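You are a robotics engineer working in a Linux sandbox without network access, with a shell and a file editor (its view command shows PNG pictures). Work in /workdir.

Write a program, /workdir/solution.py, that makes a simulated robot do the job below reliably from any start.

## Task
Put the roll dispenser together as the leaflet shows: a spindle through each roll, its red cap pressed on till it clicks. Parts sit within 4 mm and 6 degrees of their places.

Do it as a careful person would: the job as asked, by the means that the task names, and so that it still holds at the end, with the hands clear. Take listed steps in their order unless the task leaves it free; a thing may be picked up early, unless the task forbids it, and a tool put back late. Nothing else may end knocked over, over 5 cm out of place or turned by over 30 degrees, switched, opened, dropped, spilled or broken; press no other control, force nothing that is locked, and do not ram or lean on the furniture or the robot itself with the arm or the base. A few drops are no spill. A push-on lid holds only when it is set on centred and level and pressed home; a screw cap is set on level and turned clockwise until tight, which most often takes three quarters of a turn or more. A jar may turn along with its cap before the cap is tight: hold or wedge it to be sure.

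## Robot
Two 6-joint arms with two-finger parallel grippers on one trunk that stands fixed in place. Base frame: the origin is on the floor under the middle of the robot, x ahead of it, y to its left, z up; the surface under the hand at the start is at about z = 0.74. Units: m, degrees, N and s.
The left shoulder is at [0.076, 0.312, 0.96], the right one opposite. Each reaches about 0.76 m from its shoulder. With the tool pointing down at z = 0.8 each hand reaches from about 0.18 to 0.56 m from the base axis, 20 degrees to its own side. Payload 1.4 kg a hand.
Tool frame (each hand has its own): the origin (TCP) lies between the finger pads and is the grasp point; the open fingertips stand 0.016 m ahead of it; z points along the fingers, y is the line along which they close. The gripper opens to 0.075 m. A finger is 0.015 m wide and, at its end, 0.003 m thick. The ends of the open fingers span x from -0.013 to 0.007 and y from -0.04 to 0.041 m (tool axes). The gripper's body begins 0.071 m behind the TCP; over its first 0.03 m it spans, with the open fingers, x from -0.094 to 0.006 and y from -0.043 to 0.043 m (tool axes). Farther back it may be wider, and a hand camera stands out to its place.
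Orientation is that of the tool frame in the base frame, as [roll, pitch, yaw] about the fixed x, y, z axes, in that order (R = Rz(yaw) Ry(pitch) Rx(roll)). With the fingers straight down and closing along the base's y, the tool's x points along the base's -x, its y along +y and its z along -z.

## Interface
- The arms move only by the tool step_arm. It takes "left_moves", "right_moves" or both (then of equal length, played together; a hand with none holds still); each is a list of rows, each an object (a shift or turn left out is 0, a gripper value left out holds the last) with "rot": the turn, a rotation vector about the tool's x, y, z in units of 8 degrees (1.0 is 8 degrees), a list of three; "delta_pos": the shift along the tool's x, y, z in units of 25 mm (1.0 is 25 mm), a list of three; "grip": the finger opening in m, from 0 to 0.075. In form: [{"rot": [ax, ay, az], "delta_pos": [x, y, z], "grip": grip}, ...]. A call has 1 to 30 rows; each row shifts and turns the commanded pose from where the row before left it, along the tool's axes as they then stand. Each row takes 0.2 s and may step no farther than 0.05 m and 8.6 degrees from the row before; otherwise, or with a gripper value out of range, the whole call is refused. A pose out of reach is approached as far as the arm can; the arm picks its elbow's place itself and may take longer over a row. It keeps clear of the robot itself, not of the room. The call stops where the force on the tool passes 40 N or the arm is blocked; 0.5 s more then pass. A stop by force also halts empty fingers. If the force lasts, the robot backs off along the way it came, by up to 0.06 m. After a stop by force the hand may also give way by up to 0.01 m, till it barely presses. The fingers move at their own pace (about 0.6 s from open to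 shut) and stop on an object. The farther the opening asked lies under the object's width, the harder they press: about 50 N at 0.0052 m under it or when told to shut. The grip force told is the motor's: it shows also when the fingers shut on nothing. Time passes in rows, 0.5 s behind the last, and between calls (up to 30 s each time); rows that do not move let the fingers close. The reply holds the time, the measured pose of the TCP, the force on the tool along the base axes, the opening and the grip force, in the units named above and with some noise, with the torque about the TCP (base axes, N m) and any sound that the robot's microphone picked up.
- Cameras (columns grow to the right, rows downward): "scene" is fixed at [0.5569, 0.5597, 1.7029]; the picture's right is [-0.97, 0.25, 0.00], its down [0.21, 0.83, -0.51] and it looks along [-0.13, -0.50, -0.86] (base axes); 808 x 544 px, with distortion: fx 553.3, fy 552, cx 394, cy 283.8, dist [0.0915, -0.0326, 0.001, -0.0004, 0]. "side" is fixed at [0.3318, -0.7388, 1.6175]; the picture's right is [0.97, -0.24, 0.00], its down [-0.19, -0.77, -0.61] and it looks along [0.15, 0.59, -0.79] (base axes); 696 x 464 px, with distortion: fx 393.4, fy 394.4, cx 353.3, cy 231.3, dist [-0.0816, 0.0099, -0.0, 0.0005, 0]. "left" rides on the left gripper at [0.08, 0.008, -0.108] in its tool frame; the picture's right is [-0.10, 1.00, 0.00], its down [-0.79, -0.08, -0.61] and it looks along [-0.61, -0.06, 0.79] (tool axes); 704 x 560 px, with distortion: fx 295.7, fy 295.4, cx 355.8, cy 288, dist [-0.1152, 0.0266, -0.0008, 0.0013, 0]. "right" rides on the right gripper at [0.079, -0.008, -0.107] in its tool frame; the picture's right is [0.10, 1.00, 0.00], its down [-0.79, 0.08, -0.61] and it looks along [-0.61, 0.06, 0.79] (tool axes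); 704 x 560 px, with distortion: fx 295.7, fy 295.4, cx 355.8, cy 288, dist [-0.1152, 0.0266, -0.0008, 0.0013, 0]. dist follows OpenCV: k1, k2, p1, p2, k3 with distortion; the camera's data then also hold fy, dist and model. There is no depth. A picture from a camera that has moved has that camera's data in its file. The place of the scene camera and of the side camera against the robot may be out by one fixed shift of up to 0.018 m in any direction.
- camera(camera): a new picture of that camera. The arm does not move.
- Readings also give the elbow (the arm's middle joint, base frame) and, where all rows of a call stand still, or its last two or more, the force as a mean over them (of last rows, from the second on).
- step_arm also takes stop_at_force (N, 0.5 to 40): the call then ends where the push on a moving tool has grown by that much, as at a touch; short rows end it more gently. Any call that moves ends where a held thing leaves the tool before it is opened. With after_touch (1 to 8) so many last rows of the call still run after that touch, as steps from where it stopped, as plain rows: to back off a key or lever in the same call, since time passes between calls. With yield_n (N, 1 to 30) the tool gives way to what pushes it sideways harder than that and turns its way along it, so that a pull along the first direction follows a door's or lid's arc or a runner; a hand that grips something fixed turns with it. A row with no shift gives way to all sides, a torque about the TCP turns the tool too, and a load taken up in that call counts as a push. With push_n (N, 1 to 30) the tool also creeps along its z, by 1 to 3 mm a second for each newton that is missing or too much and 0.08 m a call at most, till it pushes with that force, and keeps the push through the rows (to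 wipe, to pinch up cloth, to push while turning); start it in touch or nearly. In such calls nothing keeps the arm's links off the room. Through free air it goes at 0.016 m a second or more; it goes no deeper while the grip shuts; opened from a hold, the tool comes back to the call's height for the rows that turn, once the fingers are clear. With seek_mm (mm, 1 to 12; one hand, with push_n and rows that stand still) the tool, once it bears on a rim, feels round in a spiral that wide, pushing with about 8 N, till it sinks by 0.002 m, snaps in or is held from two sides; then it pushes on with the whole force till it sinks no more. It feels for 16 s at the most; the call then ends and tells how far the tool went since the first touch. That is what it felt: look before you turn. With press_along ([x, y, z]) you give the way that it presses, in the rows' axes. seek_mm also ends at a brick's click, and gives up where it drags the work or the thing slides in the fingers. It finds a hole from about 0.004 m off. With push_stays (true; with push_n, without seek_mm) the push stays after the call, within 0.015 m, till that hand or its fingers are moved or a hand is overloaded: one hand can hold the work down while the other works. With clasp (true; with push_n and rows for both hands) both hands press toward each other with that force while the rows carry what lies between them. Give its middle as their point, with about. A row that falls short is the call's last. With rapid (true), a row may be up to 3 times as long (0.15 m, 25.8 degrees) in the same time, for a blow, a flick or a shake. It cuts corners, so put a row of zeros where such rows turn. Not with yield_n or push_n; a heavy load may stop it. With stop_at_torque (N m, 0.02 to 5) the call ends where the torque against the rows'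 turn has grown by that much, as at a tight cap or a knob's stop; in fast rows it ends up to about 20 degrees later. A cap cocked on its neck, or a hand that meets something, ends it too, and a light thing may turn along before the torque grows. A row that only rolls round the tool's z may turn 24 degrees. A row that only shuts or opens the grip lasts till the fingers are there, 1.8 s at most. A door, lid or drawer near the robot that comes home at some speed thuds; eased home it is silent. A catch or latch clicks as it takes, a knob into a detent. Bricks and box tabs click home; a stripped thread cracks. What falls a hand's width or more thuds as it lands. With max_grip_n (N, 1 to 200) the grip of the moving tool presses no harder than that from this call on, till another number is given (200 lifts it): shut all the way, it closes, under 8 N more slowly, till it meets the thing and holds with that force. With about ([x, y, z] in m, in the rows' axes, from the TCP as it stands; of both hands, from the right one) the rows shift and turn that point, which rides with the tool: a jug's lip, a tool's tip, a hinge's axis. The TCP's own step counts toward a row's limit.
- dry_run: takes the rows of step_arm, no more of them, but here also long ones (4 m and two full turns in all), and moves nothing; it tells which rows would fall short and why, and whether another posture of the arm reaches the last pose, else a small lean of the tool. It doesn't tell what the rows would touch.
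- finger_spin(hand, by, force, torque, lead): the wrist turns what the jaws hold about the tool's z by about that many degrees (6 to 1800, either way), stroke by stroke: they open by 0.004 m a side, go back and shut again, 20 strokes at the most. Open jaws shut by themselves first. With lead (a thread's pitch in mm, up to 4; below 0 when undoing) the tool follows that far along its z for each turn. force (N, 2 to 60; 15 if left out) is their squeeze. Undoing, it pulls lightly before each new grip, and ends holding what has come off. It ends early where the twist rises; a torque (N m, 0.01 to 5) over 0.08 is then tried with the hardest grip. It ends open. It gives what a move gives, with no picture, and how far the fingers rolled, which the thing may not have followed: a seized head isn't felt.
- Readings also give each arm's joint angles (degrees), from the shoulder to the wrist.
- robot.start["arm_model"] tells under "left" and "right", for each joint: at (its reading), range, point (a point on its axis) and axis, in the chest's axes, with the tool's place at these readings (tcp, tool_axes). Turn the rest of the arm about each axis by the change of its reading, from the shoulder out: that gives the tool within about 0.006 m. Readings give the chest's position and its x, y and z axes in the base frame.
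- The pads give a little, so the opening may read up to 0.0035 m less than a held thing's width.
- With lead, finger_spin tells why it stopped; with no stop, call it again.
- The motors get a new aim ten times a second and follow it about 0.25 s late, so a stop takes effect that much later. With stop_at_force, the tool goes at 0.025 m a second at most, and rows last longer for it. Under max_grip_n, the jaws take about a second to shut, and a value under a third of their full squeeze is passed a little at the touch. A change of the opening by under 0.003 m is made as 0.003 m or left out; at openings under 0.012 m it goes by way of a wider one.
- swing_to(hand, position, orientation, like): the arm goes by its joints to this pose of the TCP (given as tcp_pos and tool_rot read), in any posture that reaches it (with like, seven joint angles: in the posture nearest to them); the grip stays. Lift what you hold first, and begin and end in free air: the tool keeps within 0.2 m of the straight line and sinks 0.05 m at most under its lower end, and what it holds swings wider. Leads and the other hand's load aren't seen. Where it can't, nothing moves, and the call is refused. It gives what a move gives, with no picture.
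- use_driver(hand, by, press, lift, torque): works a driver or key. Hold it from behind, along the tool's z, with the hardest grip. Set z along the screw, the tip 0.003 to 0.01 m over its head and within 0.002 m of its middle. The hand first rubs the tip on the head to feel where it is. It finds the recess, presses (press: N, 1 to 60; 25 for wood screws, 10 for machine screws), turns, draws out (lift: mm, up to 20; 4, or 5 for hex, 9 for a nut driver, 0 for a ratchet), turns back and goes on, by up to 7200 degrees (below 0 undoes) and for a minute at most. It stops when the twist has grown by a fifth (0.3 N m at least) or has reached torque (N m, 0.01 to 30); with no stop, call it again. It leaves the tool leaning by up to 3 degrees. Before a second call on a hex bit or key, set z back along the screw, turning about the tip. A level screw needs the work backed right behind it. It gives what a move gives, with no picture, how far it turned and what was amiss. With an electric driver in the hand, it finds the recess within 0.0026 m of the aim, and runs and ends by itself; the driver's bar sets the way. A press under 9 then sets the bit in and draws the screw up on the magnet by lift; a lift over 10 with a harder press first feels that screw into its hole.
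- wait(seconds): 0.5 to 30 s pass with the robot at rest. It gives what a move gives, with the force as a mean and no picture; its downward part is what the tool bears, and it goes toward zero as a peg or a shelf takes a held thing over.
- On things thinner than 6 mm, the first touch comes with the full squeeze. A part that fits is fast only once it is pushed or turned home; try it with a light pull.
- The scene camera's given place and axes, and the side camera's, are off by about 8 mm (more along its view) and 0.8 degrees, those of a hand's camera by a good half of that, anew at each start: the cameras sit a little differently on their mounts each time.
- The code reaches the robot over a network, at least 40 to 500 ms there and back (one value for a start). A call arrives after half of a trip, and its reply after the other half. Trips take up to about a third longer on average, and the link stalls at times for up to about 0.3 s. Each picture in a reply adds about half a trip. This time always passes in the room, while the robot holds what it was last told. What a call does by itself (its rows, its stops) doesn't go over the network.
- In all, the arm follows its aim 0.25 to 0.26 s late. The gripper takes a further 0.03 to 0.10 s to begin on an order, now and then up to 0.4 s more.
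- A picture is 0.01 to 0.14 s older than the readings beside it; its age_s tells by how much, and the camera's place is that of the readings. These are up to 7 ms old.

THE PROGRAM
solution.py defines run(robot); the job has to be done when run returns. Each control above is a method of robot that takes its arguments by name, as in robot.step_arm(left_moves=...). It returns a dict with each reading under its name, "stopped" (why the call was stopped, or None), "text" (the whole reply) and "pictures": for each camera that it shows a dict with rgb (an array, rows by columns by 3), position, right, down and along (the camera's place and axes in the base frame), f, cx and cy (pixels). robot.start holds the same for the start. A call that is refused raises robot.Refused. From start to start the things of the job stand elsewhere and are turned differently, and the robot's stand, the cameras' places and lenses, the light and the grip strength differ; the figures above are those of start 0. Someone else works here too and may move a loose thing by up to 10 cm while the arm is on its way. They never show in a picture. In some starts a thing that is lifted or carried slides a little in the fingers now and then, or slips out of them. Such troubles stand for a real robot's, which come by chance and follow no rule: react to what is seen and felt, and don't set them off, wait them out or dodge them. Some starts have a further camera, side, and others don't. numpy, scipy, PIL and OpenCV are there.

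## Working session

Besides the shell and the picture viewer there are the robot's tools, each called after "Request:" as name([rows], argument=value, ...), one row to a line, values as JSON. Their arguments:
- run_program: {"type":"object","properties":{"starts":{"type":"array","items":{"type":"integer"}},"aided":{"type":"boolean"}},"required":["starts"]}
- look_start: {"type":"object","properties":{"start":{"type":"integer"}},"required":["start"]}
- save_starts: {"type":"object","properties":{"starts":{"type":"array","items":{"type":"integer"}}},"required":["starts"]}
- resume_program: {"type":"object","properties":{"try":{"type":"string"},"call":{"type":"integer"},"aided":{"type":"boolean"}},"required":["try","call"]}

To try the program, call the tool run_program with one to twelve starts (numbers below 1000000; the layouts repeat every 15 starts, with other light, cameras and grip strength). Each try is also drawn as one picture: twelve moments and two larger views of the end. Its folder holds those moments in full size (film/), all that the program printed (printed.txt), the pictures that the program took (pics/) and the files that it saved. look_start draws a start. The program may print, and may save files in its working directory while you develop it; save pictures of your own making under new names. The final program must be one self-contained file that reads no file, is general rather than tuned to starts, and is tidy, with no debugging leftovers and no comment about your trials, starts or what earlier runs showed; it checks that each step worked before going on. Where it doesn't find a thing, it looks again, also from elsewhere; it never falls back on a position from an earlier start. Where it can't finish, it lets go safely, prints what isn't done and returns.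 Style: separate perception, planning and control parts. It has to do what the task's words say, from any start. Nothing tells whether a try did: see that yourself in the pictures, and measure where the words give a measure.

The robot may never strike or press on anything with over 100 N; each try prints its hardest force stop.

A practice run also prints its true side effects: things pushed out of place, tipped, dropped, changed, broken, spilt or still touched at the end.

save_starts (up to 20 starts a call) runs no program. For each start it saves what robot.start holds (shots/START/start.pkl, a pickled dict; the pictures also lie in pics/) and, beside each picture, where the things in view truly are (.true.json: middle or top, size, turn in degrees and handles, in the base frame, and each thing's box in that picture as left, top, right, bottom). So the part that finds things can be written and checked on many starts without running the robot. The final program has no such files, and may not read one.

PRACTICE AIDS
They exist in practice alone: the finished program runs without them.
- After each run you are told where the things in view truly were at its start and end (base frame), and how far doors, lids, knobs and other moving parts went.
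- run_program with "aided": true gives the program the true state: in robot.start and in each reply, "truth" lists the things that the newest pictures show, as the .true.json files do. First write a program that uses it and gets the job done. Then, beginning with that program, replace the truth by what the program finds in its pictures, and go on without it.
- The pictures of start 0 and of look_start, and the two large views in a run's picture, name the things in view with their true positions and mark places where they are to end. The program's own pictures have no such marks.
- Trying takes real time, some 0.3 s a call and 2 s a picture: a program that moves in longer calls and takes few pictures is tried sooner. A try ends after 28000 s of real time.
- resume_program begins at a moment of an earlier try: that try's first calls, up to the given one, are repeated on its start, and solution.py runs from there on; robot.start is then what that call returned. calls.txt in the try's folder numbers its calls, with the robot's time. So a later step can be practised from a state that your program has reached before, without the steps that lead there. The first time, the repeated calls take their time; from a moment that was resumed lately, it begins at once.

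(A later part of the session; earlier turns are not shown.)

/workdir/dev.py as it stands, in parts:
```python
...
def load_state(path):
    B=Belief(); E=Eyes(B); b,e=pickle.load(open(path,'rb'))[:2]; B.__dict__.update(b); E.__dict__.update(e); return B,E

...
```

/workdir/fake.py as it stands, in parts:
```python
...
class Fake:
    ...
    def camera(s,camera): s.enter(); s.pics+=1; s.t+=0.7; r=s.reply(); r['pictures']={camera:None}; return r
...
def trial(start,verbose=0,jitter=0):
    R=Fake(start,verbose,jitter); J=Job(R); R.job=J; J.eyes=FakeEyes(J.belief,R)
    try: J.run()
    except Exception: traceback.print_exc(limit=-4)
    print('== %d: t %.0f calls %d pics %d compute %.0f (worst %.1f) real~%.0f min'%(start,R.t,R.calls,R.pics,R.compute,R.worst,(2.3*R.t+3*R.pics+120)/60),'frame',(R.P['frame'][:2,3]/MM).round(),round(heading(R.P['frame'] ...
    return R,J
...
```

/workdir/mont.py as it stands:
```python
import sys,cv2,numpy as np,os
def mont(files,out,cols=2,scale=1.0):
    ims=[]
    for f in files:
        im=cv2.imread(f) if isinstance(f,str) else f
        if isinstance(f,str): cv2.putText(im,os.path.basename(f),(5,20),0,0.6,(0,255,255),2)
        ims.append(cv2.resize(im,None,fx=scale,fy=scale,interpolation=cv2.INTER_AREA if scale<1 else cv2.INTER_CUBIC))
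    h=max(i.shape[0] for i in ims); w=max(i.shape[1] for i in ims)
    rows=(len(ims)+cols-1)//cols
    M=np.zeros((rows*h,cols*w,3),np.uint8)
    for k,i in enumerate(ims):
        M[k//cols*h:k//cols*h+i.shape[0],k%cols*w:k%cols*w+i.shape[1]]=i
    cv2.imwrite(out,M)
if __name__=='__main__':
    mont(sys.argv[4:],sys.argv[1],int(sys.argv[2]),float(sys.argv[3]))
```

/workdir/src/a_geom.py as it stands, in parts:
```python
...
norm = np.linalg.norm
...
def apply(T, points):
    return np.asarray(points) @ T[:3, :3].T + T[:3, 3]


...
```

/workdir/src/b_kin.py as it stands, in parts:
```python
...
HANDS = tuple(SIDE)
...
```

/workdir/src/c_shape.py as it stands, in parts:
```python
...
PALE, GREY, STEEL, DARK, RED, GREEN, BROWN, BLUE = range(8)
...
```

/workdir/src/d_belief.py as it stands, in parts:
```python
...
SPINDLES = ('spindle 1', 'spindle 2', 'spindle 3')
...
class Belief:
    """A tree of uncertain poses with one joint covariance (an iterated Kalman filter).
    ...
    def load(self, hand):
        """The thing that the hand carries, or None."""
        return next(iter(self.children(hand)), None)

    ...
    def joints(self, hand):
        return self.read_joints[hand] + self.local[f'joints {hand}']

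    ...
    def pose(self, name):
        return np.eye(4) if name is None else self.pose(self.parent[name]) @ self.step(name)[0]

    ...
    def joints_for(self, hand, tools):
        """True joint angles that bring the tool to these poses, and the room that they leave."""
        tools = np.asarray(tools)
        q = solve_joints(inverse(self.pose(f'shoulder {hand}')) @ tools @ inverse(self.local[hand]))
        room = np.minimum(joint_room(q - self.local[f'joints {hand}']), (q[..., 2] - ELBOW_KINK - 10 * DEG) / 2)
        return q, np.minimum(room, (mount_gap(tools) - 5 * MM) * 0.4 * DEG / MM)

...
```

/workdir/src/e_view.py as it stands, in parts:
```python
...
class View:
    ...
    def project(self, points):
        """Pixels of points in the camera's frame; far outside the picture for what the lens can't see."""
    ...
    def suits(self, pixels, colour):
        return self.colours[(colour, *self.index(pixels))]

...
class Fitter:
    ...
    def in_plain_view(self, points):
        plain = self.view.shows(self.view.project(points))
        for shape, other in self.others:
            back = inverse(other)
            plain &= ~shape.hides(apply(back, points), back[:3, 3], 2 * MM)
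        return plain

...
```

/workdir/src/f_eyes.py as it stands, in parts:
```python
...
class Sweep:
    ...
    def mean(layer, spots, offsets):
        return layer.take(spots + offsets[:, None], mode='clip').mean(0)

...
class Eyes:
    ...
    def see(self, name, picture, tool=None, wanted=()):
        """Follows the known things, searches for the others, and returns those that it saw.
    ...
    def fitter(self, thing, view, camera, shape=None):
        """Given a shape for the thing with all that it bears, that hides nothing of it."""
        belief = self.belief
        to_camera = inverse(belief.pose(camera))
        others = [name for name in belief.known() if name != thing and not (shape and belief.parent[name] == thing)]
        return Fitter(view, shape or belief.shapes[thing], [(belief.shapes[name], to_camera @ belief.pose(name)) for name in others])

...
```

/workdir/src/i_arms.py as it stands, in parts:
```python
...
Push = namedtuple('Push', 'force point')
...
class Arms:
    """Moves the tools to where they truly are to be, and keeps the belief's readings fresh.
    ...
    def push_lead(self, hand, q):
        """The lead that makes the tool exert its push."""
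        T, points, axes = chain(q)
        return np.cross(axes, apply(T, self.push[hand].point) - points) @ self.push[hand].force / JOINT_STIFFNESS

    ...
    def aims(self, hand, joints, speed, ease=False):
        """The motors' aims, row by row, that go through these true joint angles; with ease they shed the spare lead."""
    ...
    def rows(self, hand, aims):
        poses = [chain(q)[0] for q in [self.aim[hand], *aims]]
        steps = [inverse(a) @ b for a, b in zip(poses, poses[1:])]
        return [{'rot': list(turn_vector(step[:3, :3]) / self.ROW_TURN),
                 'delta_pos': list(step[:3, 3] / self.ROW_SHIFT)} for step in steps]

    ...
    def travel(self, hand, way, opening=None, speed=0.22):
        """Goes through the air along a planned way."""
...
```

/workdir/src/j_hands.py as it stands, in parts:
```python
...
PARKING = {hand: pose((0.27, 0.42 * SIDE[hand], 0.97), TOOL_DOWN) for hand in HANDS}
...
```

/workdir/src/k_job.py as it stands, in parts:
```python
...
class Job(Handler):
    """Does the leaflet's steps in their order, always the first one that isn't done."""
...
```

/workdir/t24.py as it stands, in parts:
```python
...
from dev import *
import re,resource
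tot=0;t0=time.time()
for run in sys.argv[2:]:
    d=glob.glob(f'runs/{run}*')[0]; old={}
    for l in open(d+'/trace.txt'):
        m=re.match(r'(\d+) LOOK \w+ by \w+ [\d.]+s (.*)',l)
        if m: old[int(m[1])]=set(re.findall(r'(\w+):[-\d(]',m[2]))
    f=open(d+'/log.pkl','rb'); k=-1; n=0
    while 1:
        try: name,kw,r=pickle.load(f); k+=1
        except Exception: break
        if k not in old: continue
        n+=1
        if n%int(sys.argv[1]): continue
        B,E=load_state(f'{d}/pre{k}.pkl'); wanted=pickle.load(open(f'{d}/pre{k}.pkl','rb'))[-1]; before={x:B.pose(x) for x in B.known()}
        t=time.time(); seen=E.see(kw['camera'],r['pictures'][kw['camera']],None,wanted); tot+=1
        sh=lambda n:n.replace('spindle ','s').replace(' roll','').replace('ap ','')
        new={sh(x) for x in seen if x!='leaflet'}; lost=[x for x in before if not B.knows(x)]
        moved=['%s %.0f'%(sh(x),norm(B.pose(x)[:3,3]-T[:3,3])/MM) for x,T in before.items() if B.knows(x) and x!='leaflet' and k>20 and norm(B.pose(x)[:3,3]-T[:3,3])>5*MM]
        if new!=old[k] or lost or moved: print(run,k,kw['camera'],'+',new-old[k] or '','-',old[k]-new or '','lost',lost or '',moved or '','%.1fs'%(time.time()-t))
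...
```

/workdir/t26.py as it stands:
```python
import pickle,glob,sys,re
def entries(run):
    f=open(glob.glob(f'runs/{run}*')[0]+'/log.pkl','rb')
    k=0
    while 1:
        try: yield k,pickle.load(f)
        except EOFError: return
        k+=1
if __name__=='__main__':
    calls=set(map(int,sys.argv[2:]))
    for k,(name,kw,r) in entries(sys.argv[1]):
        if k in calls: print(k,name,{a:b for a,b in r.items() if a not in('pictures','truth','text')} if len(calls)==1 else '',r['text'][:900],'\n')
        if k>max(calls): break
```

```bash
cd /workdir && sed -n 160,222p runs/012_start32/trace.txt | cut -c1-230
```

```text
==== fit_spindle() after call 152 t259
  153 t265 approach>go>travel R n15 at[ 511 -473  825] F[-4  3  1] w44.8 lead[0 0 1 0 0 0] push0   
154 LOOK right by approach 0.4s rest:-6,0,0/0 bar:-6,-1,0/0 s3:-5,-1,-1/-1
  155 t267 take>close_in>line R n3 at[ 522 -461  794] F[-4  3  1] w44.8 lead[ 0  0  1 -1  0  0] push0   
  156 t268 take>close_in>line R n3 at[ 526 -447  768] F[-2  2  2] w44.8 lead[ 0  0  1 -1 -1  0] push0   
  157 t269 close_in>settle>line R n1 at[ 525 -448  763] F[-2  1  1] w44.8 lead[0 0 0 0 0 0] push0   
  158 t270 close_in>settle>line R n1 at[ 528 -450  767] F[-4  3  1] w44.8 lead[0 0 0 0 0 0] push0   
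  159 t271 close_in>settle>line R n1 at[ 525 -449  764] F[ 3 -2  0] w44.8 lead[ 0  0 -1  1  0  0] push0   
  160 t272 take>close_in>grip R n1 at[ 527 -449  766] F[-1 -1  1] w26.8 lead[0 0 1 0 0 0] push0   
  161 t274 fetch>lift>line R n5 at[ 526 -449  821] F[-2  2 -1] w26.8 lead[0 0 0 0 0 0] push0   
  162 t275 watch_tip>go>travel L n5 at[478  72 882] F[1 0 0] w74.8 lead[0 0 0 0 0 0] push0   
  163 t277 line_up>go>travel R n4 at[ 472 -324  824] F[ 3 -2 -1] w26.8 lead[0 0 0 0 0 1] push0 on frame [123.5  77.6  80.1] [367.5  75.6  79. ]  
164 LOOK left by line_up 1.5s frame:-5,2,0/-1 rest:-6,-1,0/0 green:-5,1,-1/-1 white:-5,2,0/-1 brown:-5,2,-1/0 bar:-6,-2,0/0 s1:-5,1,0/-1 s2:-5,1,0/0 s3:-5,0,3/2
  165 t280 go>settle>line R n1 at[ 472 -326  825] F[-1  0 -3] w26.8 lead[0 0 0 0 0 0] push0 on frame [125.4  73.7  78. ] [369.4  75.2  79.9]  
166 LOOK left by line_up 1.5s frame:-5,2,0/-1 rest:-6,-1,0/0 green:-5,1,-1/-1 white:-5,2,0/-1 brown:-5,2,0/0 bar:-6,-2,0/0 s1:-5,1,0/-1 s2:-5,1,0/0 s3:-6,1,0/-10
  167 t282 settle_load>settle>line R n1 at[ 474 -328  825] F[2 0 0] w26.8 lead[0 0 1 0 1 1] push0 on frame [127.1  76.9  76.4] [371.1  77.1  80.6]  
  168 t283 settle_load>settle>line R n1 at[ 472 -327  823] F[0 0 0] w26.8 lead[0 0 0 0 1 0] push0 on frame [125.7  74.7  78. ] [369.7  74.7  78.4]  
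  169 t284 settle_load>settle>line R n1 at[ 474 -326  824] F[-3  1 -1] w26.8 lead[0 0 1 0 1 0] push0 on frame [125.7  76.9  78.9] [369.7  77.2  79.7]  
  170 t286 watch_tip>go>travel L n6 at[384  49 944] F[ 3 -1  0] w74.8 lead[0 0 0 0 0 0] push0   
171 LOOK left by line_up 1.9s frame:-6,2,0/-1 rest:-6,-1,0/0 green:-5,1,-1/-1 white:-5,2,-1/-1 brown:-5,2,0/0 bar:-6,-2,0/0 s1:-5,1,0/-1 s3:-4,0,-1/-2
  172 t290 settle_load>settle>line R n1 at[ 469 -325  821] F[ 3 -1 -2] w26.8 lead[0 0 0 0 1 0] push0 on frame [123.6  72.9  77.8] [367.6  73.   77.1]  
  173 t290 settle_load>settle>line R n1 at[ 474 -326  825] F[-1  0  0] w26.8 lead[0 0 0 0 1 0] push0 on frame [125.3  76.8  81.5] [369.3  77.2  81.2]  
  174 t291 settle_load>settle>line R n1 at[ 472 -325  824] F[ 3 -1 -1] w26.8 lead[0 0 0 0 0 0] push0 on frame [124.3  76.3  80.5] [368.3  75.8  79.4]  
  175 t293 enter>slide>line R n4 at[ 473 -326  792] F[-2  1  0] w26.8 lead[ 0  0  1 -1  0  0] push0 on frame [124.7  75.7  48. ] [368.7  76.1  48.2]  
  176 t294 settle_load>settle>line R n1 at[ 472 -325  786] F[ 3 -2 -2] w26.8 lead[0 0 0 0 0 0] push0 on frame [124.4  75.8  41.5] [368.4  75.6  42.1]  
  177 t295 settle_load>settle>line R n1 at[ 473 -326  787] F[ 0 -1  0] w26.8 lead[0 0 0 0 0 0] push0 on frame [125.2  76.2  41.8] [369.2  75.9  42.4]  
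  178 t296 settle_load>settle>line R n1 at[ 474 -326  790] F[-3  1  0] w26.8 lead[0 0 0 0 0 0] push0 on frame [125.8  77.8  44.8] [369.8  77.5  45.8]  
  179 t298 enter>slide>line R n5 at[ 471 -312  787] F[ 4 -6  0] w26.8 lead[ 0  0  0  1  1 -1] push0 on frame [111.6  73.4  36.6] [355.6  75.8  42.1]  
  180 t299 fit_spindle>draw_out>line R n5 at[ 474 -324  822] F[ 2 -1 -2] w26.8 lead[0 0 0 0 0 0] push0 on frame [123.4  77.1  75.5] [367.4  77.3  77.4]  
  181 t300 go>settle>line L n1 at[396  54 944] F[-4  0  0] w74.8 lead[0 0 0 0 0 0] push0   
  182 t301 go>settle>line R n1 at[ 473 -326  823] F[ 0  0 -2] w26.8 lead[0 0 0 0 1 1] push0 on frame [125.   76.9  77.6] [369.   76.4  79. ]  
183 LOOK left by line_up 1.8s frame:-6,2,0/-1 rest:-6,-1,0/0 green:-5,1,-1/-1 white:-5,2,-1/0 brown:-5,2,0/0 bar:-6,-2,0/0 s3:-6,0,3/7
184 LOOK left by line_up 1.7s frame:-6,2,0/-1 rest:-6,-1,0/0 green:-5,1,-1/-1 white:-5,2,-1/0 brown:-5,2,0/0 bar:-6,-2,0/0 s3:-6,1,4/7
  185 t306 go>settle>line R n1 at[ 472 -327  826] F[ 4 -2 -1] w26.8 lead[0 0 0 0 0 0] push0 on frame [125.1  73.4  81.7] [369.1  75.   81. ]  
  186 t307 go>settle>line R n1 at[ 474 -327  826] F[-4  0 -2] w26.8 lead[0 0 0 0 0 0] push0 on frame [125.5  76.9  80.9] [369.5  76.9  81. ]  
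  187 t308 go>settle>line R n1 at[ 473 -326  825] F[ 1 -2  0] w26.8 lead[0 0 0 0 0 0] push0 on frame [124.7  75.5  79.9] [368.7  75.8  80. ]  
188 LOOK left by line_up 1.8s frame:-6,2,0/-1 rest:-6,-1,0/0 green:-5,1,-1/-1 white:-5,2,-1/0 brown:-5,2,0/0 bar:-6,-2,0/0 s3:-6,4,1/-7
  189 t311 settle_load>settle>line R n1 at[ 474 -328  824] F[-2  2  0] w26.8 lead[0 0 0 1 0 0] push0 on frame [125.2  78.4  76.6] [369.2  76.7  78.7]  
  190 t312 settle_load>settle>line R n1 at[ 473 -328  825] F[-3  1  0] w26.8 lead[0 0 0 0 0 1] push0 on frame [125.4  76.6  78.5] [369.4  76.4  79.7]  
  191 t314 watch_tip>go>travel L n6 at[489  68 880] F[-1  1  1] w74.8 lead[ 0  1 -1  1  0  0] push0   
192 LOOK left by line_up 1.8s frame:-6,2,1/-1 rest:-6,-1,0/0 green:-5,1,-1/-1 white:-6,2,-1/-1 brown:-6,2,0/0 bar:-6,-1,0/0 s1:-5,1,0/-1 s2:-6,1,0/0 s3:-5,1,0/-6
  193 t317 settle_load>settle>line R n1 at[ 472 -328  823] F[ 2 -1 -1] w26.8 lead[0 0 0 0 1 1] push0 on frame [125.5  73.7  76.9] [369.5  74.8  78.9]  
  194 t318 settle_load>settle>line R n1 at[ 472 -327  824] F[-2  1 -1] w26.8 lead[0 0 0 0 1 0] push0 on frame [124.7  74.4  79.6] [368.7  75.1  79.4]  
  195 t319 settle_load>settle>line R n1 at[ 472 -328  822] F[ 2  0 -1] w26.8 lead[0 0 0 0 1 0] push0 on frame [125.4  75.3  78.1] [369.4  75.1  77.9]  
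  196 t320 enter>slide>line R n4 at[ 473 -326  792] F[-2  0  0] w26.8 lead[0 0 0 0 1 0] push0 on frame [124.1  75.5  47.5] [368.1  76.4  47.4]  
  197 t321 settle_load>settle>line R n1 at[ 473 -327  788] F[1 0 0] w26.8 lead[0 0 0 0 0 0] push0 on frame [125.   76.3  43.6] [369.   76.4  43.8]  
  198 t323 enter>slide>line R n4 at[ 469 -310  787] F[ 4 -1 -2] w26.8 lead[0 0 0 0 1 0] push0 on frame [107.7  75.3  41.1] [351.7  75.   42.1]  
  199 t324 enter>slide>line R n2 at[ 470 -305  792] F[-3  0  0] w26.8 lead[0 0 0 0 0 0] push0 on frame [103.2  76.2  37.7] [347.1  76.7  46.9]  
  200 t325 enter>slide>line R n2 at[ 467 -296  789] F[ 3 -1 -1] w26.8 lead[ 0  0  0 -1  0  0] push0 on frame [93.7 76.  34.9] [337.6  75.3  44.3]  
  201 t327 enter>slide>line R n3 at[ 466 -282  790] F[ 3 -1 -2] w26.8 lead[ 0  0  0 -1  0  0] push0 on frame [79.8 75.7 34.3] [323.6  75.9  44.7]  
  202 t328 <genexpr>>slide>line R n4 at[ 461 -241  789] F[ 4 -1 -2] w26.8 lead[0 0 1 0 1 0] push0 on frame [39.2 76.8 32.2] [282.9  77.   43.7]  
  203 t330 <genexpr>>slide>line R n6 at[ 451 -182  787] F[-2  1 -2] w26.8 lead[0 0 0 0 1 0] push0 on frame [-21.5  76.3  36.1] [222.4  75.5  41.8]  
  204 t332 <genexpr>>slide>line R n6 at[ 441 -112  783] F[1 0 0] w26.8 lead[0 0 0 0 1 0] push0 on frame [-91.9  77.3  39.1] [152.1  76.5  38.4]  
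  205 t333 settle_load>settle>line R n1 at[ 441 -112  785] F[-2 -1 -1] w26.8 lead[0 0 0 0 1 0] push0 on frame [-92.   76.3  41.1] [152.   76.5  40.4]  
  206 t335 push_home>slide>line R n4 at[439 -95 782] F[-1  0  0] w26.8 lead[0 0 0 0 1 0] push0 on frame [-109.8   76.1   41.6] [134.2  76.4  38.1]  
  207 t336 push_home>slide>line R n3 at[437 -85 783] F[-1 -1 -1] w26.8 lead[0 1 0 0 1 0] push0 on frame [-120.1   75.9   41.8] [123.8  76.1  38.5]  
  208 t337 push_home>slide>line R n3 at[435 -72 782] F[ 1 -3  1] w26.8 lead[0 1 0 0 1 0] push0 on frame [-132.6   75.9   38.6] [111.4  76.2  37.7]  
  209 t339 leave>let_go>grip R n1 at[435 -72 782] F[0 0 0] w41.6 lead[0 0 0 0 1 0] push0   
  210 t340 let_go>back_off>line R n5 at[439 -94 841] F[ 0  0 -2] w41.6 lead[0 0 0 0 0 1] push0   
211 LOOK right by confirm 1.6s frame:-6,2,1/-1 rest:-6,0,0/0 green:-6,1,-1/0 white:-6,2,0/-1 brown:-6,2,0/0 s1:-5,1,0/-1 s2:-6,1,0/0 s3:-6,2,0/0
==== adjust('green roll', 0, 0.0) after call 211 t340
  212 t346 go>park>travel R n11 at[ 271 -416  971] F[ 2 -2  1] w41.6 lead[-1  0  0  0  0  1] push0   
  213 t350 approach>go>travel L n19 at[414  61 851] F[-3  3  0] w52.8 lead[0 0 0 0 0 0] push0   
```

```bash
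cd /workdir && cat t31.py; grep -n "blocked" -B4 -A4 runs/011_start16/trace.txt | sed -n 1,26p | cut -c1-220; python3 t26.py 012_start30 166 | cut -c1-1500 | tail -22
```

```text
import sys
args=sys.argv[1:]; sys.argv=['x']
exec(open('fake.py').read())
def gap(q,f,point=np.zeros(3)):
    T,points,axes=chain(q); lead=np.cross(axes,apply(T,point)-points)@f/JOINT_STIFFNESS
    return norm(chain(q+lead)[0][:3,3]-T[:3,3])
def most(q,d,point=np.zeros(3)):
    return max(f for f in np.arange(1,60.) if gap(q,d*f,point)<0.1)
push_on=Job.push_on
def spy(self,name,place):
    B=self.belief; ax=B.pose('frame')[:3,0]; L,R=B.joints('left'),B.joints('right')
    def d(h): T=inverse(B.pose('frame'))@B.pose(h); return 'pitch %3.0f side %3.0f'%(np.arcsin(T[0,2])/DEG,np.arcsin(T[1,2])/DEG)
    print('   L %2.0f (%s q1 %3.0f)  R %2.0f down.5 %2.0f (%s q1 %3.0f)'%(most(L,ax,B.local[name][:3,3]),d('left'),L[0]/DEG,most(R,-ax),most(R,-ax-0.5*EZ),d('right'),R[0]/DEG))
    return push_on(self,name,place)
Job.push_on=spy
for a in args: trial(int(a))
166 step_arm {'stopped': None, 'time': 330.9, 'left_tcp_pos': [0.3221, -0.045, 0.9438], 'left_tool_rot': [167.5, -4.7, 60.3], 'left_wrist_force': [0.9, -0.2, 0.2], 'left_ft_torque': [-0.04, 0.01, 0.03], 'left_width': 0.0746, 'left_finger_force': 0.0, 'left_joint angles': [61.8, 33.3, 0.0, 71.6, 66.8, 100.6, -59.2], 'left_elbow': [0.138, 0.1551, 1.181], 'right_tcp_pos': [0.4819, -0.1124, 0.7832], 'right_tool_rot': [-179.3, -16.6, 94.7], 'right_wrist_force': [3.3, -0.4, -1.8], 'right_ft_torque': [-0.08, 0.0, 0.0], 'right_width': 0.0271, 'right_finger_force': 50.3, 'right_joint angles': [12.9, 49.9, 0.0, 83.9, 44.6, 73.5, 98.3], 'right_elbow': [0.2761, -0.251, 1.1303], 'right hand out of reach, approached as far as the arm can': 'row 4 (row 4: the arm would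 meet the other arm; short by 0.005 m and 0.0 degrees)', "right joints allow a turn about the tool's z of": [0.0, -20.0], 'chest position': [-0.0, -0.0001, 0.96], 'chest axes': [[1.0, 0.0, 0.0], [0.0, 1.0, 0.0], [0.0, 0.0, 1.0]]} time: 330.9
left_tcp_pos: [0.3221, -0.045, 0.9438]
left_tool_rot: [167.5, -4.7, 60.3]
left_wrist_force: [0.9, -0.2, 0.2]
left_ft_torque: [-0.04, 0.01, 0.03]
left_width: 0.0746
left_finger_force: 0.0
left_joint angles: [61.8, 33.3, 0.0, 71.6, 66.8, 100.6, -59.2]
left_elbow: [0.138, 0.1551, 1.181]
right_tcp_pos: [0.4819, -0.1124, 0.7832]
right_tool_rot: [-179.3, -16.6, 94.7]
right_wrist_force: [3.3, -0.4, -1.8]
right_ft_torque: [-0.08, 0.0, 0.0]
right_width: 0.0271
right_finger_force: 50.3
right_joint angles: [12.9, 49.9, 0.0, 83.9, 44.6, 73.5, 98.3]
right_elbow: [0.2761, -0.251, 1.1303]
right hand out of reach, approached as far as the arm can: row 4 (row 4: the arm would meet the other arm; short by 0.005 m and 0.0 degrees)
right joints allow a turn about the tool's z of: [0.0, -20.0]
chest position: [-0.0, -0.0001, 0.96]
chest axes: [[1.0, 0.0, 0.0], [0.0, 1.0, 0.0], [0.0, 0.0, 1.0]] 
```

```bash
cd /workdir && cat > t34.py <<'E'
# jumps of things that no hand is near: who gets moved by the other person?
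from t26 import *
import numpy as np
for d in sorted(glob.glob('runs/01[0-2]_start*')+glob.glob('runs/00[5-9]_start*')):
    last={}; out=[]
    try:
        for k,(name,kw,r) in entries(d[5:]):
            if name not in('start','camera') or not r.get('truth'): continue
            for t in r['truth']:
                if t['name'] in('spindle','end cap') or 'centre' not in t: continue
                c=np.array(t['centre']); p=last.get(t['name'])
                if p is not None and abs(c[2]-p[1][2])<0.003 and np.linalg.norm(c-p[1])>0.008 and c[2]<0.772: out.append('%s %d-%d %s'%(t['name'][:12],p[0],k,((c-p[1])*1000).round()[:2]))
                last[t['name']]=(k,c)
    except Exception as e: out.append(str(e)[:40])
    print(d,out)
E
python3 t34.py
```

```text
runs/005_start7 []
runs/006_start7 []
runs/007_start7 []
runs/008_start13 []
runs/009_start13 []
runs/010_start13 ['dispenser fr 18-30 [-170.   53.]']
runs/010_start7 ['dispenser fr 32-44 [-119.   77.]']
runs/011_start15 ['dispenser fr 31-43 [37. 19.]']
runs/011_start16 ['dispenser fr 18-32 [-67.  52.]']
runs/011_start17 ['dispenser fr 18-31 [-187.   70.]', 'baking paper 18-31 [-8. 45.]', 'dispenser fr 94-102 [  4. 157.]']
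runs/011_start18 ['dispenser fr 18-28 [-154.   51.]', 'dispenser fr 132-140 [-19. 157.]']
runs/011_start19 ['dispenser fr 30-42 [-36.  84.]']
runs/011_start20 ['dispenser fr 18-30 [-11.  17.]', 'dispenser fr 32-44 [51. 38.]']
runs/011_start23 ['dispenser fr 49-65 [-107.   51.]', 'dispenser fr 67-79 [-38.  32.]', 'cling film r 96-98 [-19. -53.]']
runs/011_start25 ['dispenser fr 18-30 [-99.  48.]']
runs/012_start30 ['dispenser fr 31-42 [65. -6.]', 'spindle rest 202-206 [ 10. -42.]']
runs/012_start32 ['dispenser fr 18-34 [-206.   72.]', 'baking paper 18-34 [ 2. 20.]']
runs/012_start33 ['dispenser fr 18-29 [-149.   38.]', 'guide bar 355-367 [-38. -10.]']
runs/012_start35 ['dispenser fr 18-31 [-28.  35.]', 'dispenser fr 33-44 [25. 16.]']
runs/012_start36 ['dispenser fr 31-41 [-205.   44.]']
runs/012_start40 ['dispenser fr 31-47 [-122.   84.]']
```

```bash
cd /workdir && cat > t35.py <<'E'
import sys
args=sys.argv[1:]; sys.argv=['x']
exec(open('fake.py').read())
REC=[]
push_on=Job.push_on
def spy(self,name,place):
    B=self.belief
    REC.append((cur,B.joints('left').round(3).tolist(),B.joints('right').round(3).tolist(),B.local[name][:3,3].round(4).tolist(),B.pose('frame')[:3,0].round(3).tolist()))
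    return push_on(self,name,place)
Job.push_on=spy
for a in args[1:]: cur=int(a); trial(cur)
open(args[0],'w').write(repr(REC))
E
(python3 t35.py recA.txt 0 2 4 6 8 10 12 > /dev/null &  python3 t35.py recB.txt 1 3 5 7 9 11 13 14 >/dev/null; wait); wc recA.txt recB.txt; cat build.py
python3 t26.py 011_start16 216 217 218 | grep -E "step_arm|wait|tcp_pos|force|stopped"
```

```text
   0  399 2960 recA.txt
   0  456 3401 recB.txt
   0  855 6361 total
import sys,glob
files=sorted(glob.glob('/workdir/src/[a-w]_*.py'))+['/workdir/src/'+a for a in sys.argv[1:]]
open('/workdir/solution.py','w').write('\n\n'.join(open(f).read().strip('\n')+'\n' for f in files))
compile(open('/workdir/solution.py').read(),'solution.py','exec')
216 step_arm  time: 383.1
left_tcp_pos: [0.4388, 0.4343, 0.7838]
left_wrist_force: [1.8, 15.8, -0.1]
left_finger_force: 58.6
right_tcp_pos: [0.3616, 0.1947, 0.7968]
right_wrist_force: [-8.7, -20.0, -1.2]
right_finger_force: 58.9
217 step_arm  time: 384.8
left_tcp_pos: [0.4441, 0.442, 0.7795]
left_wrist_force: [0.8, 2.3, -0.1]
left_finger_force: 58.6
right_tcp_pos: [0.3562, 0.183, 0.7912]
right_wrist_force: [-0.6, -1.8, -1.0]
right_finger_force: 58.8
stopped in row 3 (right hand): the arm was bl 
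218 wait  time: 386.5
left_tcp_pos: [0.4436, 0.4422, 0.7796]
left_wrist_force: [0.0, 1.3, 0.3]
left_mean force: [0.23, 1.93, 0.13]
left_finger_force: 58.5
right_tcp_pos: [0.3563, 0.1833, 0.7911]
right_wrist_force: [0.2, -1.3, -0.5]
right_mean force: [0.43, -0.95, -0.27]
right_finger_force: 58.4
```

```bash
cd /workdir && python3 - <<'E'
rec=eval(open('recA.txt').read())+eval(open('recB.txt').read())
rec.sort(key=lambda r:r[0])
open('src/y_exp.py','w').write('REC='+repr(rec)+'''
import re
def run(robot):
    B = Belief(); A = Arms(robot, B)
    for h in HANDS:
        A.travel(h, [A.joints_for(h, PARKING[h])])
    for layout, ql, qr, cap, axis in REC:
        moves = {}
        for h, q, sign, point in (('left', ql, 1, cap), ('right', qr, -1, (0, 0, 0))):
            q = np.array(q); aims = list(np.linspace(A.aim[h], q, 4)[1:])
            for f in (16, 22, 28, 34, 40):
                A.push[h] = Push(np.array(axis) * sign * f, np.array(point)); aims.append(q + A.push_lead(h, q))
            moves[h + '_moves'] = A.rows(h, aims)
        try:
            r = robot.dry_run(**moves); t = r['text']
        except robot.Refused as e: t = 'REFUSED %s' % e
        if layout == 0: print(t[:600])
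        print(layout, re.findall(r'(left|right)|row (\\d+): ([^;)]*)', t) and ' '.join(a[0] if a else b + ':' + c[-22:] for a, b, c in re.findall(r'(left|right)|row (\\d+): ([^;)]*)', t)))
''')
E
python3 build.py y_exp.py
```

```text
(no output)
```

Request:
run_program(starts=[32], aided=true)

```text
start 32: the program ran to its end; ended at 14 s after 47 calls; force stops 0; side effects: none; picture: runs/014_start32/film.png
truly, at the start (base frame, m): dispenser frame middle [0.553, -0.029, 0.769], turned -92.0 degrees; baking paper refill middle [0.525, 0.208, 0.762], turned -81.0 degrees; cling film refill middle [0.623, 0.236, 0.762], turned -83.0 degrees; food bag refill middle [0.371, 0.251, 0.762], turned -165.0 degrees; spindle middle [0.435, -0.303, 0.761], turned -9.0 degrees; spindle middle [0.494, -0.312, 0.761], turned -9.0 degrees; spindle middle [0.554, -0.322, 0.761], turned -9.0 degrees; guide bar middle [0.625, -0.56, 0.751], turned -145.0 degrees; end cap middle [0.426, 0.34, 0.754], turned -4.0 degrees; end cap middle [0.352, 0.467, 0.754], turned 13.0 degrees; end cap middle [0.479, 0.381, 0.754], turned -37.0 degrees; spindle rest middle [0.496, -0.301, 0.752], turned -99.0 degrees
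truly, at the end (base frame, m): dispenser frame middle [0.553, -0.029, 0.769], turned -92.0 degrees; baking paper refill middle [0.525, 0.208, 0.762], turned -81.0 degrees; cling film refill middle [0.623, 0.236, 0.762], turned -83.0 degrees; food bag refill middle [0.371, 0.251, 0.762], turned -165.0 degrees; spindle middle [0.435, -0.303, 0.761], turned -9.0 degrees; spindle middle [0.494, -0.312, 0.761], turned -9.0 degrees; spindle middle [0.554, -0.322, 0.761], turned -9.0 degrees; guide bar middle [0.625, -0.56, 0.751], turned -145.0 degrees; end cap middle [0.426, 0.34, 0.754], turned -4.0 degrees; end cap middle [0.352, 0.467, 0.754], turned 13.0 degrees; end cap middle [0.479, 0.381, 0.754], turned -37.0 degrees; spindle rest middle [0.496, -0.301, 0.752], turned -99.0 degrees; foil sample middle [0.298, -0.799, 0.751], turned -2.0 degrees
every row is in reach
0 []
every row is in reach
0 []
every row is in reach
0 []
1 l 7: (1 is at the shoulder
1 l 7: (1 is at the shoulder
1 []
2 []
2 []
2 []
3 []
3 []
3 []
4 []
4 []
4 []
5 []
5 []
5 []
6 []
6 []
6 []
7 []
7 []
7 []
8 l 6: (1 is at the shoulder
8 l 7: (1 is at the shoulder
8 l 7: (1 is at the shoulder
9 []
9 []
9 []
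10 l 7: (1 is at the shoulder
10 []
10 []
11 []
11 []
11 []
12 []
12 []
12 []
13 []
13 []
13 []
14 []
14 []
14 []
```

```bash
cd /workdir && rm src/y_exp.py && cat ed.py t24.py && cat dev.py | head -80
```

```text
def sub(f,a,b,n=1):
    f='/workdir/src/'+f if '/' not in f else f
    s=open(f).read(); assert s.count(a)>=1,(f,a); open(f,'w').write(s.replace(a,b) if n==0 else s.replace(a,b,n))
def between(f,a,b,new):
    f='/workdir/src/'+f if '/' not in f else f
    s=open(f).read(); i=s.index(a); j=s.index(b,i) if b else len(s); open(f,'w').write(s[:i]+new+s[j:])
# replays a sample of looks with the present code and compares the seen sets and errors with the trace
from dev import *
import re,resource
tot=0;t0=time.time()
for run in sys.argv[2:]:
    d=glob.glob(f'runs/{run}*')[0]; old={}
    for l in open(d+'/trace.txt'):
        m=re.match(r'(\d+) LOOK \w+ by \w+ [\d.]+s (.*)',l)
        if m: old[int(m[1])]=set(re.findall(r'(\w+):[-\d(]',m[2]))
    f=open(d+'/log.pkl','rb'); k=-1; n=0
    while 1:
        try: name,kw,r=pickle.load(f); k+=1
        except Exception: break
        if k not in old: continue
        n+=1
        if n%int(sys.argv[1]): continue
        B,E=load_state(f'{d}/pre{k}.pkl'); wanted=pickle.load(open(f'{d}/pre{k}.pkl','rb'))[-1]; before={x:B.pose(x) for x in B.known()}
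        t=time.time(); seen=E.see(kw['camera'],r['pictures'][kw['camera']],None,wanted); tot+=1
        sh=lambda n:n.replace('spindle ','s').replace(' roll','').replace('ap ','')
        new={sh(x) for x in seen if x!='leaflet'}; lost=[x for x in before if not B.knows(x)]
        moved=['%s %.0f'%(sh(x),norm(B.pose(x)[:3,3]-T[:3,3])/MM) for x,T in before.items() if B.knows(x) and x!='leaflet' and k>20 and norm(B.pose(x)[:3,3]-T[:3,3])>5*MM]
        if new!=old[k] or lost or moved: print(run,k,kw['camera'],'+',new-old[k] or '','-',old[k]-new or '','lost',lost or '',moved or '','%.1fs'%(time.time()-t))
print(tot,'looks',(time.time()-t0)/tot,'rss MB',resource.getrusage(0).ru_maxrss/1000)
import pickle,json,glob,time,sys,os
for f in sorted(glob.glob('/workdir/src/[a-w]_*.py')): exec(compile(open(f).read(),f,'exec'))
from mont import mont
np.set_printoptions(precision=2,suppress=True,linewidth=190)
def truth(start):
    T={}
    for f in glob.glob(f'/workdir/shots/{start}/pics/*.true.json'):
        for t in json.load(open(f))['things']:
            if 'centre' in t: T[(t['name'],tuple(t['centre']))]=t
    return [T[k] for k in sorted(T)]
def start_of(s): return pickle.load(open(f'/workdir/shots/{s}/start.pkl','rb'))
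TW=np.array([MM]*3+[DEG]*3)
KIND={'dispenser frame':['frame'],'spindle rest':['rest'],'food bag refill':['green roll'],'cling film refill':['white roll'],'baking paper refill':['brown roll'],'guide bar':['bar'],'spindle':list(SPINDLES),'end cap':list(CAPS)}
def read_pose(r,h): return pose(r[h+'_tcp_pos'],Rotation.from_euler('xyz',r[h+'_tool_rot'],degrees=True).as_matrix())
def compare(B,TR):
    out=[]
    for n in THINGS:
        if not B.knows(n): out.append(n+':-'); continue
        T=B.pose(n); c=[t for t in TR if n in KIND.get(t['name'],[])]
        if not c: out.append('%s:(%.3f %.3f %.0f)'%(n,T[0,3],T[1,3],heading(T)/DEG)); continue
        t=min(c,key=lambda t:norm(t['centre'][:2]-T[:2,3])); yaw=t['yaw']-(90 if n in SPINDLES+CAPS else 0)
        out.append('%s:%d/%d'%(n.replace('spindle ','s').replace(' roll','').replace('ap ',''),norm(t['centre'][:2]-T[:2,3])/MM,wrap(heading(T)/DEG-yaw,180 if n in ROLLS+('bar','rest') else 360)))
    return ' '.join(out)
def drawn(B,E,name,p,z=1,things=None,gain=1):
    v=View(p,E.table_tone.get(name)); cam='camera '+name; E.cover_robot(v,cam); im=np.clip(p['rgb'][:,:,::-1]*float(gain),0,255).astype(np.uint8); e=cv2.morphologyEx(v.open,cv2.MORPH_GRADIENT,np.ones((2,2),np.uint8))>0; im[e]=(0,200,200)
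    im=cv2.resize(im,None,fx=z,fy=z,interpolation=cv2.INTER_CUBIC)
    for n in things or B.known():
        F=E.fitter(n,v,cam); T=B.relative(n,cam)[0]; ed=F.visible(T); u=v.project(apply(T,ed.point))
        for a,b in zip(u[v.shows(u)],ed.outward.any(1)[v.shows(u)]): cv2.circle(im,tuple(((a+.5)*z*16-8).astype(int).tolist()),10,(255,0,255) if b else (0,0,255),-1,shift=4)
    return im
def fresh(st,verbose=False):
    B=Belief(); E=Eyes(B)
    if verbose: chatty(E,verbose)
    for h in HANDS: B.set_reading(h,read_pose(st,h)); B.opening[h]=st[h+'_width']
    return B,E
def load_log(path):
    f=open(path if path.endswith('.pkl') else glob.glob(f'/workdir/runs/{path}*')[0]+'/log.pkl','rb'); L=[]
    while 1:
        try: L.append(pickle.load(f))
        except EOFError: return L
def load_state(path):
    B=Belief(); E=Eyes(B); b,e=pickle.load(open(path,'rb'))[:2]; B.__dict__.update(b); E.__dict__.update(e); return B,E

def chatty(E,who=True):
    fitter=E.fitter
    def wrapped(t,view,cam,shape=None):
        F=fitter(t,view,cam,shape); fit=F.fit
        def f(*a):
            s=fit(*a)
            if who is True or t in who: print('   ',t,cam[7:],'sd%.1f'%(np.sqrt(np.trace(a[1][:3,:3]))/MM),None if s is None else '%d m%.2f c%.2f e%.0f sh%.2f'%s[3:8], '' if s is None else 'surp %.1f'%E.belief.surprise(t,cam,s), '' if s is None else (E.belief.pose(cam)@s.pose)[:3,3]/MM, '' if s is None else round(heading(E.belief.pose(cam)@s.pose)/DEG))
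            return s
        F.fit=f; return F
    E.fitter=wrapped
```

```bash
cd /workdir && cat > t36.py <<'E'
from dev import *
import re
rows=[]
for run in sys.argv[2:]:
    d=glob.glob(f'runs/{run}*')[0]
    f=open(d+'/log.pkl','rb'); k=-1; n=0
    while 1:
        try: name,kw,r=pickle.load(f); k+=1
        except Exception: break
        if name!='camera': continue
        n+=1
        if n%int(sys.argv[1]): continue
        B,E=load_state(f'{d}/pre{k}.pkl'); wanted=pickle.load(open(f'{d}/pre{k}.pkl','rb'))[-1]
        sight=E.sight
        def spy(thing,view,camera,moved):
            s=sight(thing,view,camera,moved)
            if s is not None and thing in SPINDLES and B.parent[thing] not in HANDS:
                F=E.fitter(thing,view,camera); pts=apply(s.pose,F.shape.patches[1][0]); plain=F.in_plain_view(pts)
                if plain.mean()>0.7:
                    v=view.suits(view.project(pts[plain]),DARK).mean(); rows.append(v)
                    if v<0.75: print(run,k,camera[7:],thing,B.parent[thing],moved,'suit %.2f'%v,'dist %.2f'%s.pose[2,3],'m%.2f'%s.matched,flush=True)
            return s
        E.sight=spy
        E.see(kw['camera'],r['pictures'][kw['camera']],None,wanted)
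print(len(rows),np.percentile(rows,[1,5,10,25,50]))
E
export OMP_NUM_THREADS=1; (python3 t36.py 1 012_start30 012_start32 012_start40 > a.txt & python3 t36.py 1 012_start33 012_start35 012_start36 > b.txt; wait); cat a.txt b.txt | cut -c1-120 | head -80
```

```text
012_start30 24 right spindle 3 rest False suit 0.71 dist 0.12 m0.73
012_start30 94 right spindle 1 rest False suit 0.62 dist 0.16 m0.59
012_start30 124 right spindle 1 frame False suit 0.50 dist 0.16 m0.55
012_start30 206 left spindle 3 rest False suit 0.22 dist 0.50 m0.52
012_start30 206 left spindle 3 rest True suit 0.59 dist 0.51 m0.83
012_start30 225 right spindle 2 None False suit 0.70 dist 0.11 m0.66
012_start30 228 scene spindle 3 rest False suit 0.58 dist 1.23 m0.60
012_start30 229 side spindle 3 rest False suit 0.56 dist 1.73 m0.76
012_start30 244 right spindle 2 None False suit 0.50 dist 0.16 m0.68
012_start30 286 right spindle 1 frame False suit 0.50 dist 0.15 m0.61
012_start30 289 scene spindle 3 rest False suit 0.65 dist 1.23 m0.62
012_start30 338 left spindle 1 frame False suit 0.51 dist 0.28 m0.89
012_start30 341 left spindle 1 frame False suit 0.51 dist 0.28 m0.86
012_start30 344 left spindle 1 frame False suit 0.52 dist 0.28 m0.88
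012_start30 387 right spindle 1 frame False suit 0.65 dist 0.13 m0.78
012_start30 403 right spindle 1 frame False suit 0.50 dist 0.15 m0.56
012_start30 403 right spindle 3 frame False suit 0.58 dist 0.15 m0.62
012_start30 411 right spindle 1 frame False suit 0.50 dist 0.15 m0.68
012_start30 411 right spindle 3 frame False suit 0.58 dist 0.15 m0.58
012_start30 421 right spindle 1 frame False suit 0.50 dist 0.15 m0.85
012_start30 421 right spindle 2 frame False suit 0.67 dist 0.15 m0.66
012_start30 421 right spindle 3 frame False suit 0.50 dist 0.15 m0.67
012_start30 456 right spindle 1 frame False suit 0.50 dist 0.15 m0.68
012_start30 456 right spindle 2 frame False suit 0.63 dist 0.16 m0.73
012_start30 490 right spindle 1 frame False suit 0.50 dist 0.15 m0.61
012_start30 490 right spindle 3 frame False suit 0.65 dist 0.15 m0.67
012_start32 6 right spindle 2 rest False suit 0.74 dist 0.36 m0.51
012_start32 98 left spindle 2 rest False suit 0.73 dist 0.45 m0.69
012_start32 117 right spindle 1 frame False suit 0.70 dist 0.17 m0.63
012_start32 119 right spindle 2 rest False suit 0.74 dist 0.17 m0.57
012_start32 152 right spindle 2 frame False suit 0.72 dist 0.17 m0.59
012_start32 211 right spindle 1 frame False suit 0.50 dist 0.16 m0.69
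012_start32 211 right spindle 2 frame False suit 0.54 dist 0.16 m0.67
012_start32 230 right spindle 1 frame False suit 0.66 dist 0.16 m0.65
012_start32 230 right spindle 2 frame False suit 0.50 dist 0.16 m0.56
012_start32 263 right spindle 1 frame False suit 0.50 dist 0.16 m0.65
012_start32 263 right spindle 2 frame False suit 0.51 dist 0.16 m0.65
012_start32 295 right spindle 2 frame False suit 0.64 dist 0.16 m0.65
012_start32 295 right spindle 3 frame False suit 0.70 dist 0.17 m0.65
012_start40 3 scene spindle 3 rest False suit 0.00 dist 1.95 m0.71
012_start40 4 side spindle 1 rest False suit 0.00 dist 1.23 m0.88
012_start40 4 side spindle 2 rest False suit 0.00 dist 1.24 m0.89
012_start40 4 side spindle 3 rest False suit 0.00 dist 1.24 m0.87
012_start40 6 right spindle 1 rest False suit 0.00 dist 0.35 m0.55
012_start40 8 right spindle 1 rest False suit 0.00 dist 0.25 m0.52
012_start40 8 right spindle 2 rest False suit 0.00 dist 0.21 m0.69
012_start40 10 left spindle 3 rest False suit 0.00 dist 0.27 m0.62
012_start40 15 scene spindle 3 rest False suit 0.00 dist 1.95 m0.71
012_start40 16 side spindle 1 rest False suit 0.00 dist 1.23 m0.84
012_start40 16 side spindle 2 rest False suit 0.00 dist 1.24 m0.87
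012_start40 16 side spindle 3 rest False suit 0.00 dist 1.24 m0.85
012_start40 76 left spindle 3 rest False suit 0.14 dist 0.45 m0.69
012_start40 121 left spindle 1 rest False suit 0.00 dist 0.22 m0.76
012_start40 121 left spindle 3 rest False suit 0.00 dist 0.23 m0.54
012_start40 132 scene spindle 3 rest False suit 0.00 dist 1.95 m0.65
012_start40 133 side spindle 1 rest False suit 0.00 dist 1.23 m0.84
012_start40 133 side spindle 2 rest False suit 0.00 dist 1.24 m0.86
012_start40 133 side spindle 3 rest False suit 0.00 dist 1.24 m0.88
012_start40 135 left spindle 1 rest False suit 0.00 dist 0.23 m0.74
012_start40 135 left spindle 3 rest False suit 0.00 dist 0.23 m0.62
012_start40 145 scene spindle 3 rest False suit 0.00 dist 1.95 m0.67
012_start40 146 side spindle 1 rest False suit 0.00 dist 1.23 m0.84
012_start40 146 side spindle 2 rest False suit 0.00 dist 1.24 m0.88
012_start40 146 side spindle 3 rest False suit 0.00 dist 1.24 m0.89
012_start40 148 left spindle 1 rest False suit 0.00 dist 0.23 m0.74
012_start40 148 left spindle 3 rest False suit 0.00 dist 0.23 m0.52
012_start40 159 scene spindle 3 rest False suit 0.00 dist 1.95 m0.66
012_start40 160 side spindle 1 rest False suit 0.00 dist 1.23 m0.86
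012_start40 160 side spindle 2 rest False suit 0.00 dist 1.24 m0.84
012_start40 160 side spindle 3 rest False suit 0.02 dist 1.24 m0.88
012_start40 162 left spindle 1 rest False suit 0.00 dist 0.23 m0.72
012_start40 171 scene spindle 3 rest False suit 0.00 dist 1.95 m0.72
012_start40 172 side spindle 1 rest False suit 0.00 dist 1.23 m0.82
012_start40 172 side spindle 2 rest False suit 0.00 dist 1.24 m0.86
012_start40 172 side spindle 3 rest False suit 0.02 dist 1.24 m0.84
012_start40 174 left spindle 1 rest False suit 0.00 dist 0.23 m0.69
012_start40 174 left spindle 3 rest False suit 0.00 dist 0.23 m0.51
012_start40 183 scene spindle 3 rest False suit 0.00 dist 1.95 m0.67
012_start40 184 side spindle 1 rest False suit 0.00 dist 1.23 m0.86
012_start40 184 side spindle 2 rest False suit 0.00 dist 1.24 m0.89
```

```bash
cd /workdir && grep -n "LOOK" runs/012_start30/trace.txt | awk -F: '$1>200 && $1<360' | sed -E 's/(frame|green|white|brown|bar|c[123]|s1|s2):[-0-9,\/()]+ ?//g' | cut -c1-150
```

```text
204:195 LOOK left by push_home 1.2s rest:2,5,0/0 s3:4,2,-1/0
211:202 LOOK left by push_home 1.5s rest:2,5,0/0 s3:4,2,-1/1
215:206 LOOK left by line_up 2.1s s3:-1,26,4/-179
217:208 LOOK left by line_up 1.7s s3:0,26,4/-179
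221:212 LOOK left by line_up 1.5s s3:0,27,4/-179
225:216 LOOK left by line_up 1.8s s3:-1,27,4/-179
230:220 LOOK right by lay_down 0.4s 
235:225 LOOK right by lay_down 0.5s 
238:228 LOOK scene by recover 1.6s s3:2,20,1/-179 
239:229 LOOK side by recover 1.5s s3:2,20,1/-179 
242:231 LOOK left by approach 1.7s 
253:242 LOOK left by confirm 1.4s 
256:244 LOOK right by approach 0.6s 
264:252 LOOK left by line_up 1.7s s3:2,20,1/-179
268:256 LOOK left by line_up 1.2s s3:2,20,1/-179
271:259 LOOK left by line_up 1.3s s3:2,20,1/-179
276:264 LOOK left by line_up 1.5s 
298:286 LOOK right by confirm 1.5s 
301:288 LOOK right by approach 2.4s ['MISSED', 'spindle 3']
302:289 LOOK scene by find 1.3s s3:2,21,1/-179 
309:296 LOOK left by line_up 1.9s s3:0,17,3/-9 
312:299 LOOK left by line_up 1.6s s3:-2,22,4/-31 
316:303 LOOK left by line_up 1.6s s3:-2,22,2/-43
329:316 LOOK left by line_up 1.8s s3:-2,24,4/-44
333:320 LOOK left by line_up 1.5s s3:-1,21,3/-43
344:331 LOOK left by line_up 2.1s rest:2,14,1/0 s3:0,23,0/-38
346:333 LOOK left by line_up 1.3s rest:2,14,0/0 s3:0,23,0/-37
351:338 LOOK left by line_up 1.6s rest:2,4,0/0 s3:-2,20,12/-31
354:341 LOOK left by line_up 1.4s rest:2,4,0/0 s3:1,12,0/-56
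357:344 LOOK left by line_up 1.4s rest:2,4,0/0 s3:1,11,0/-52
```

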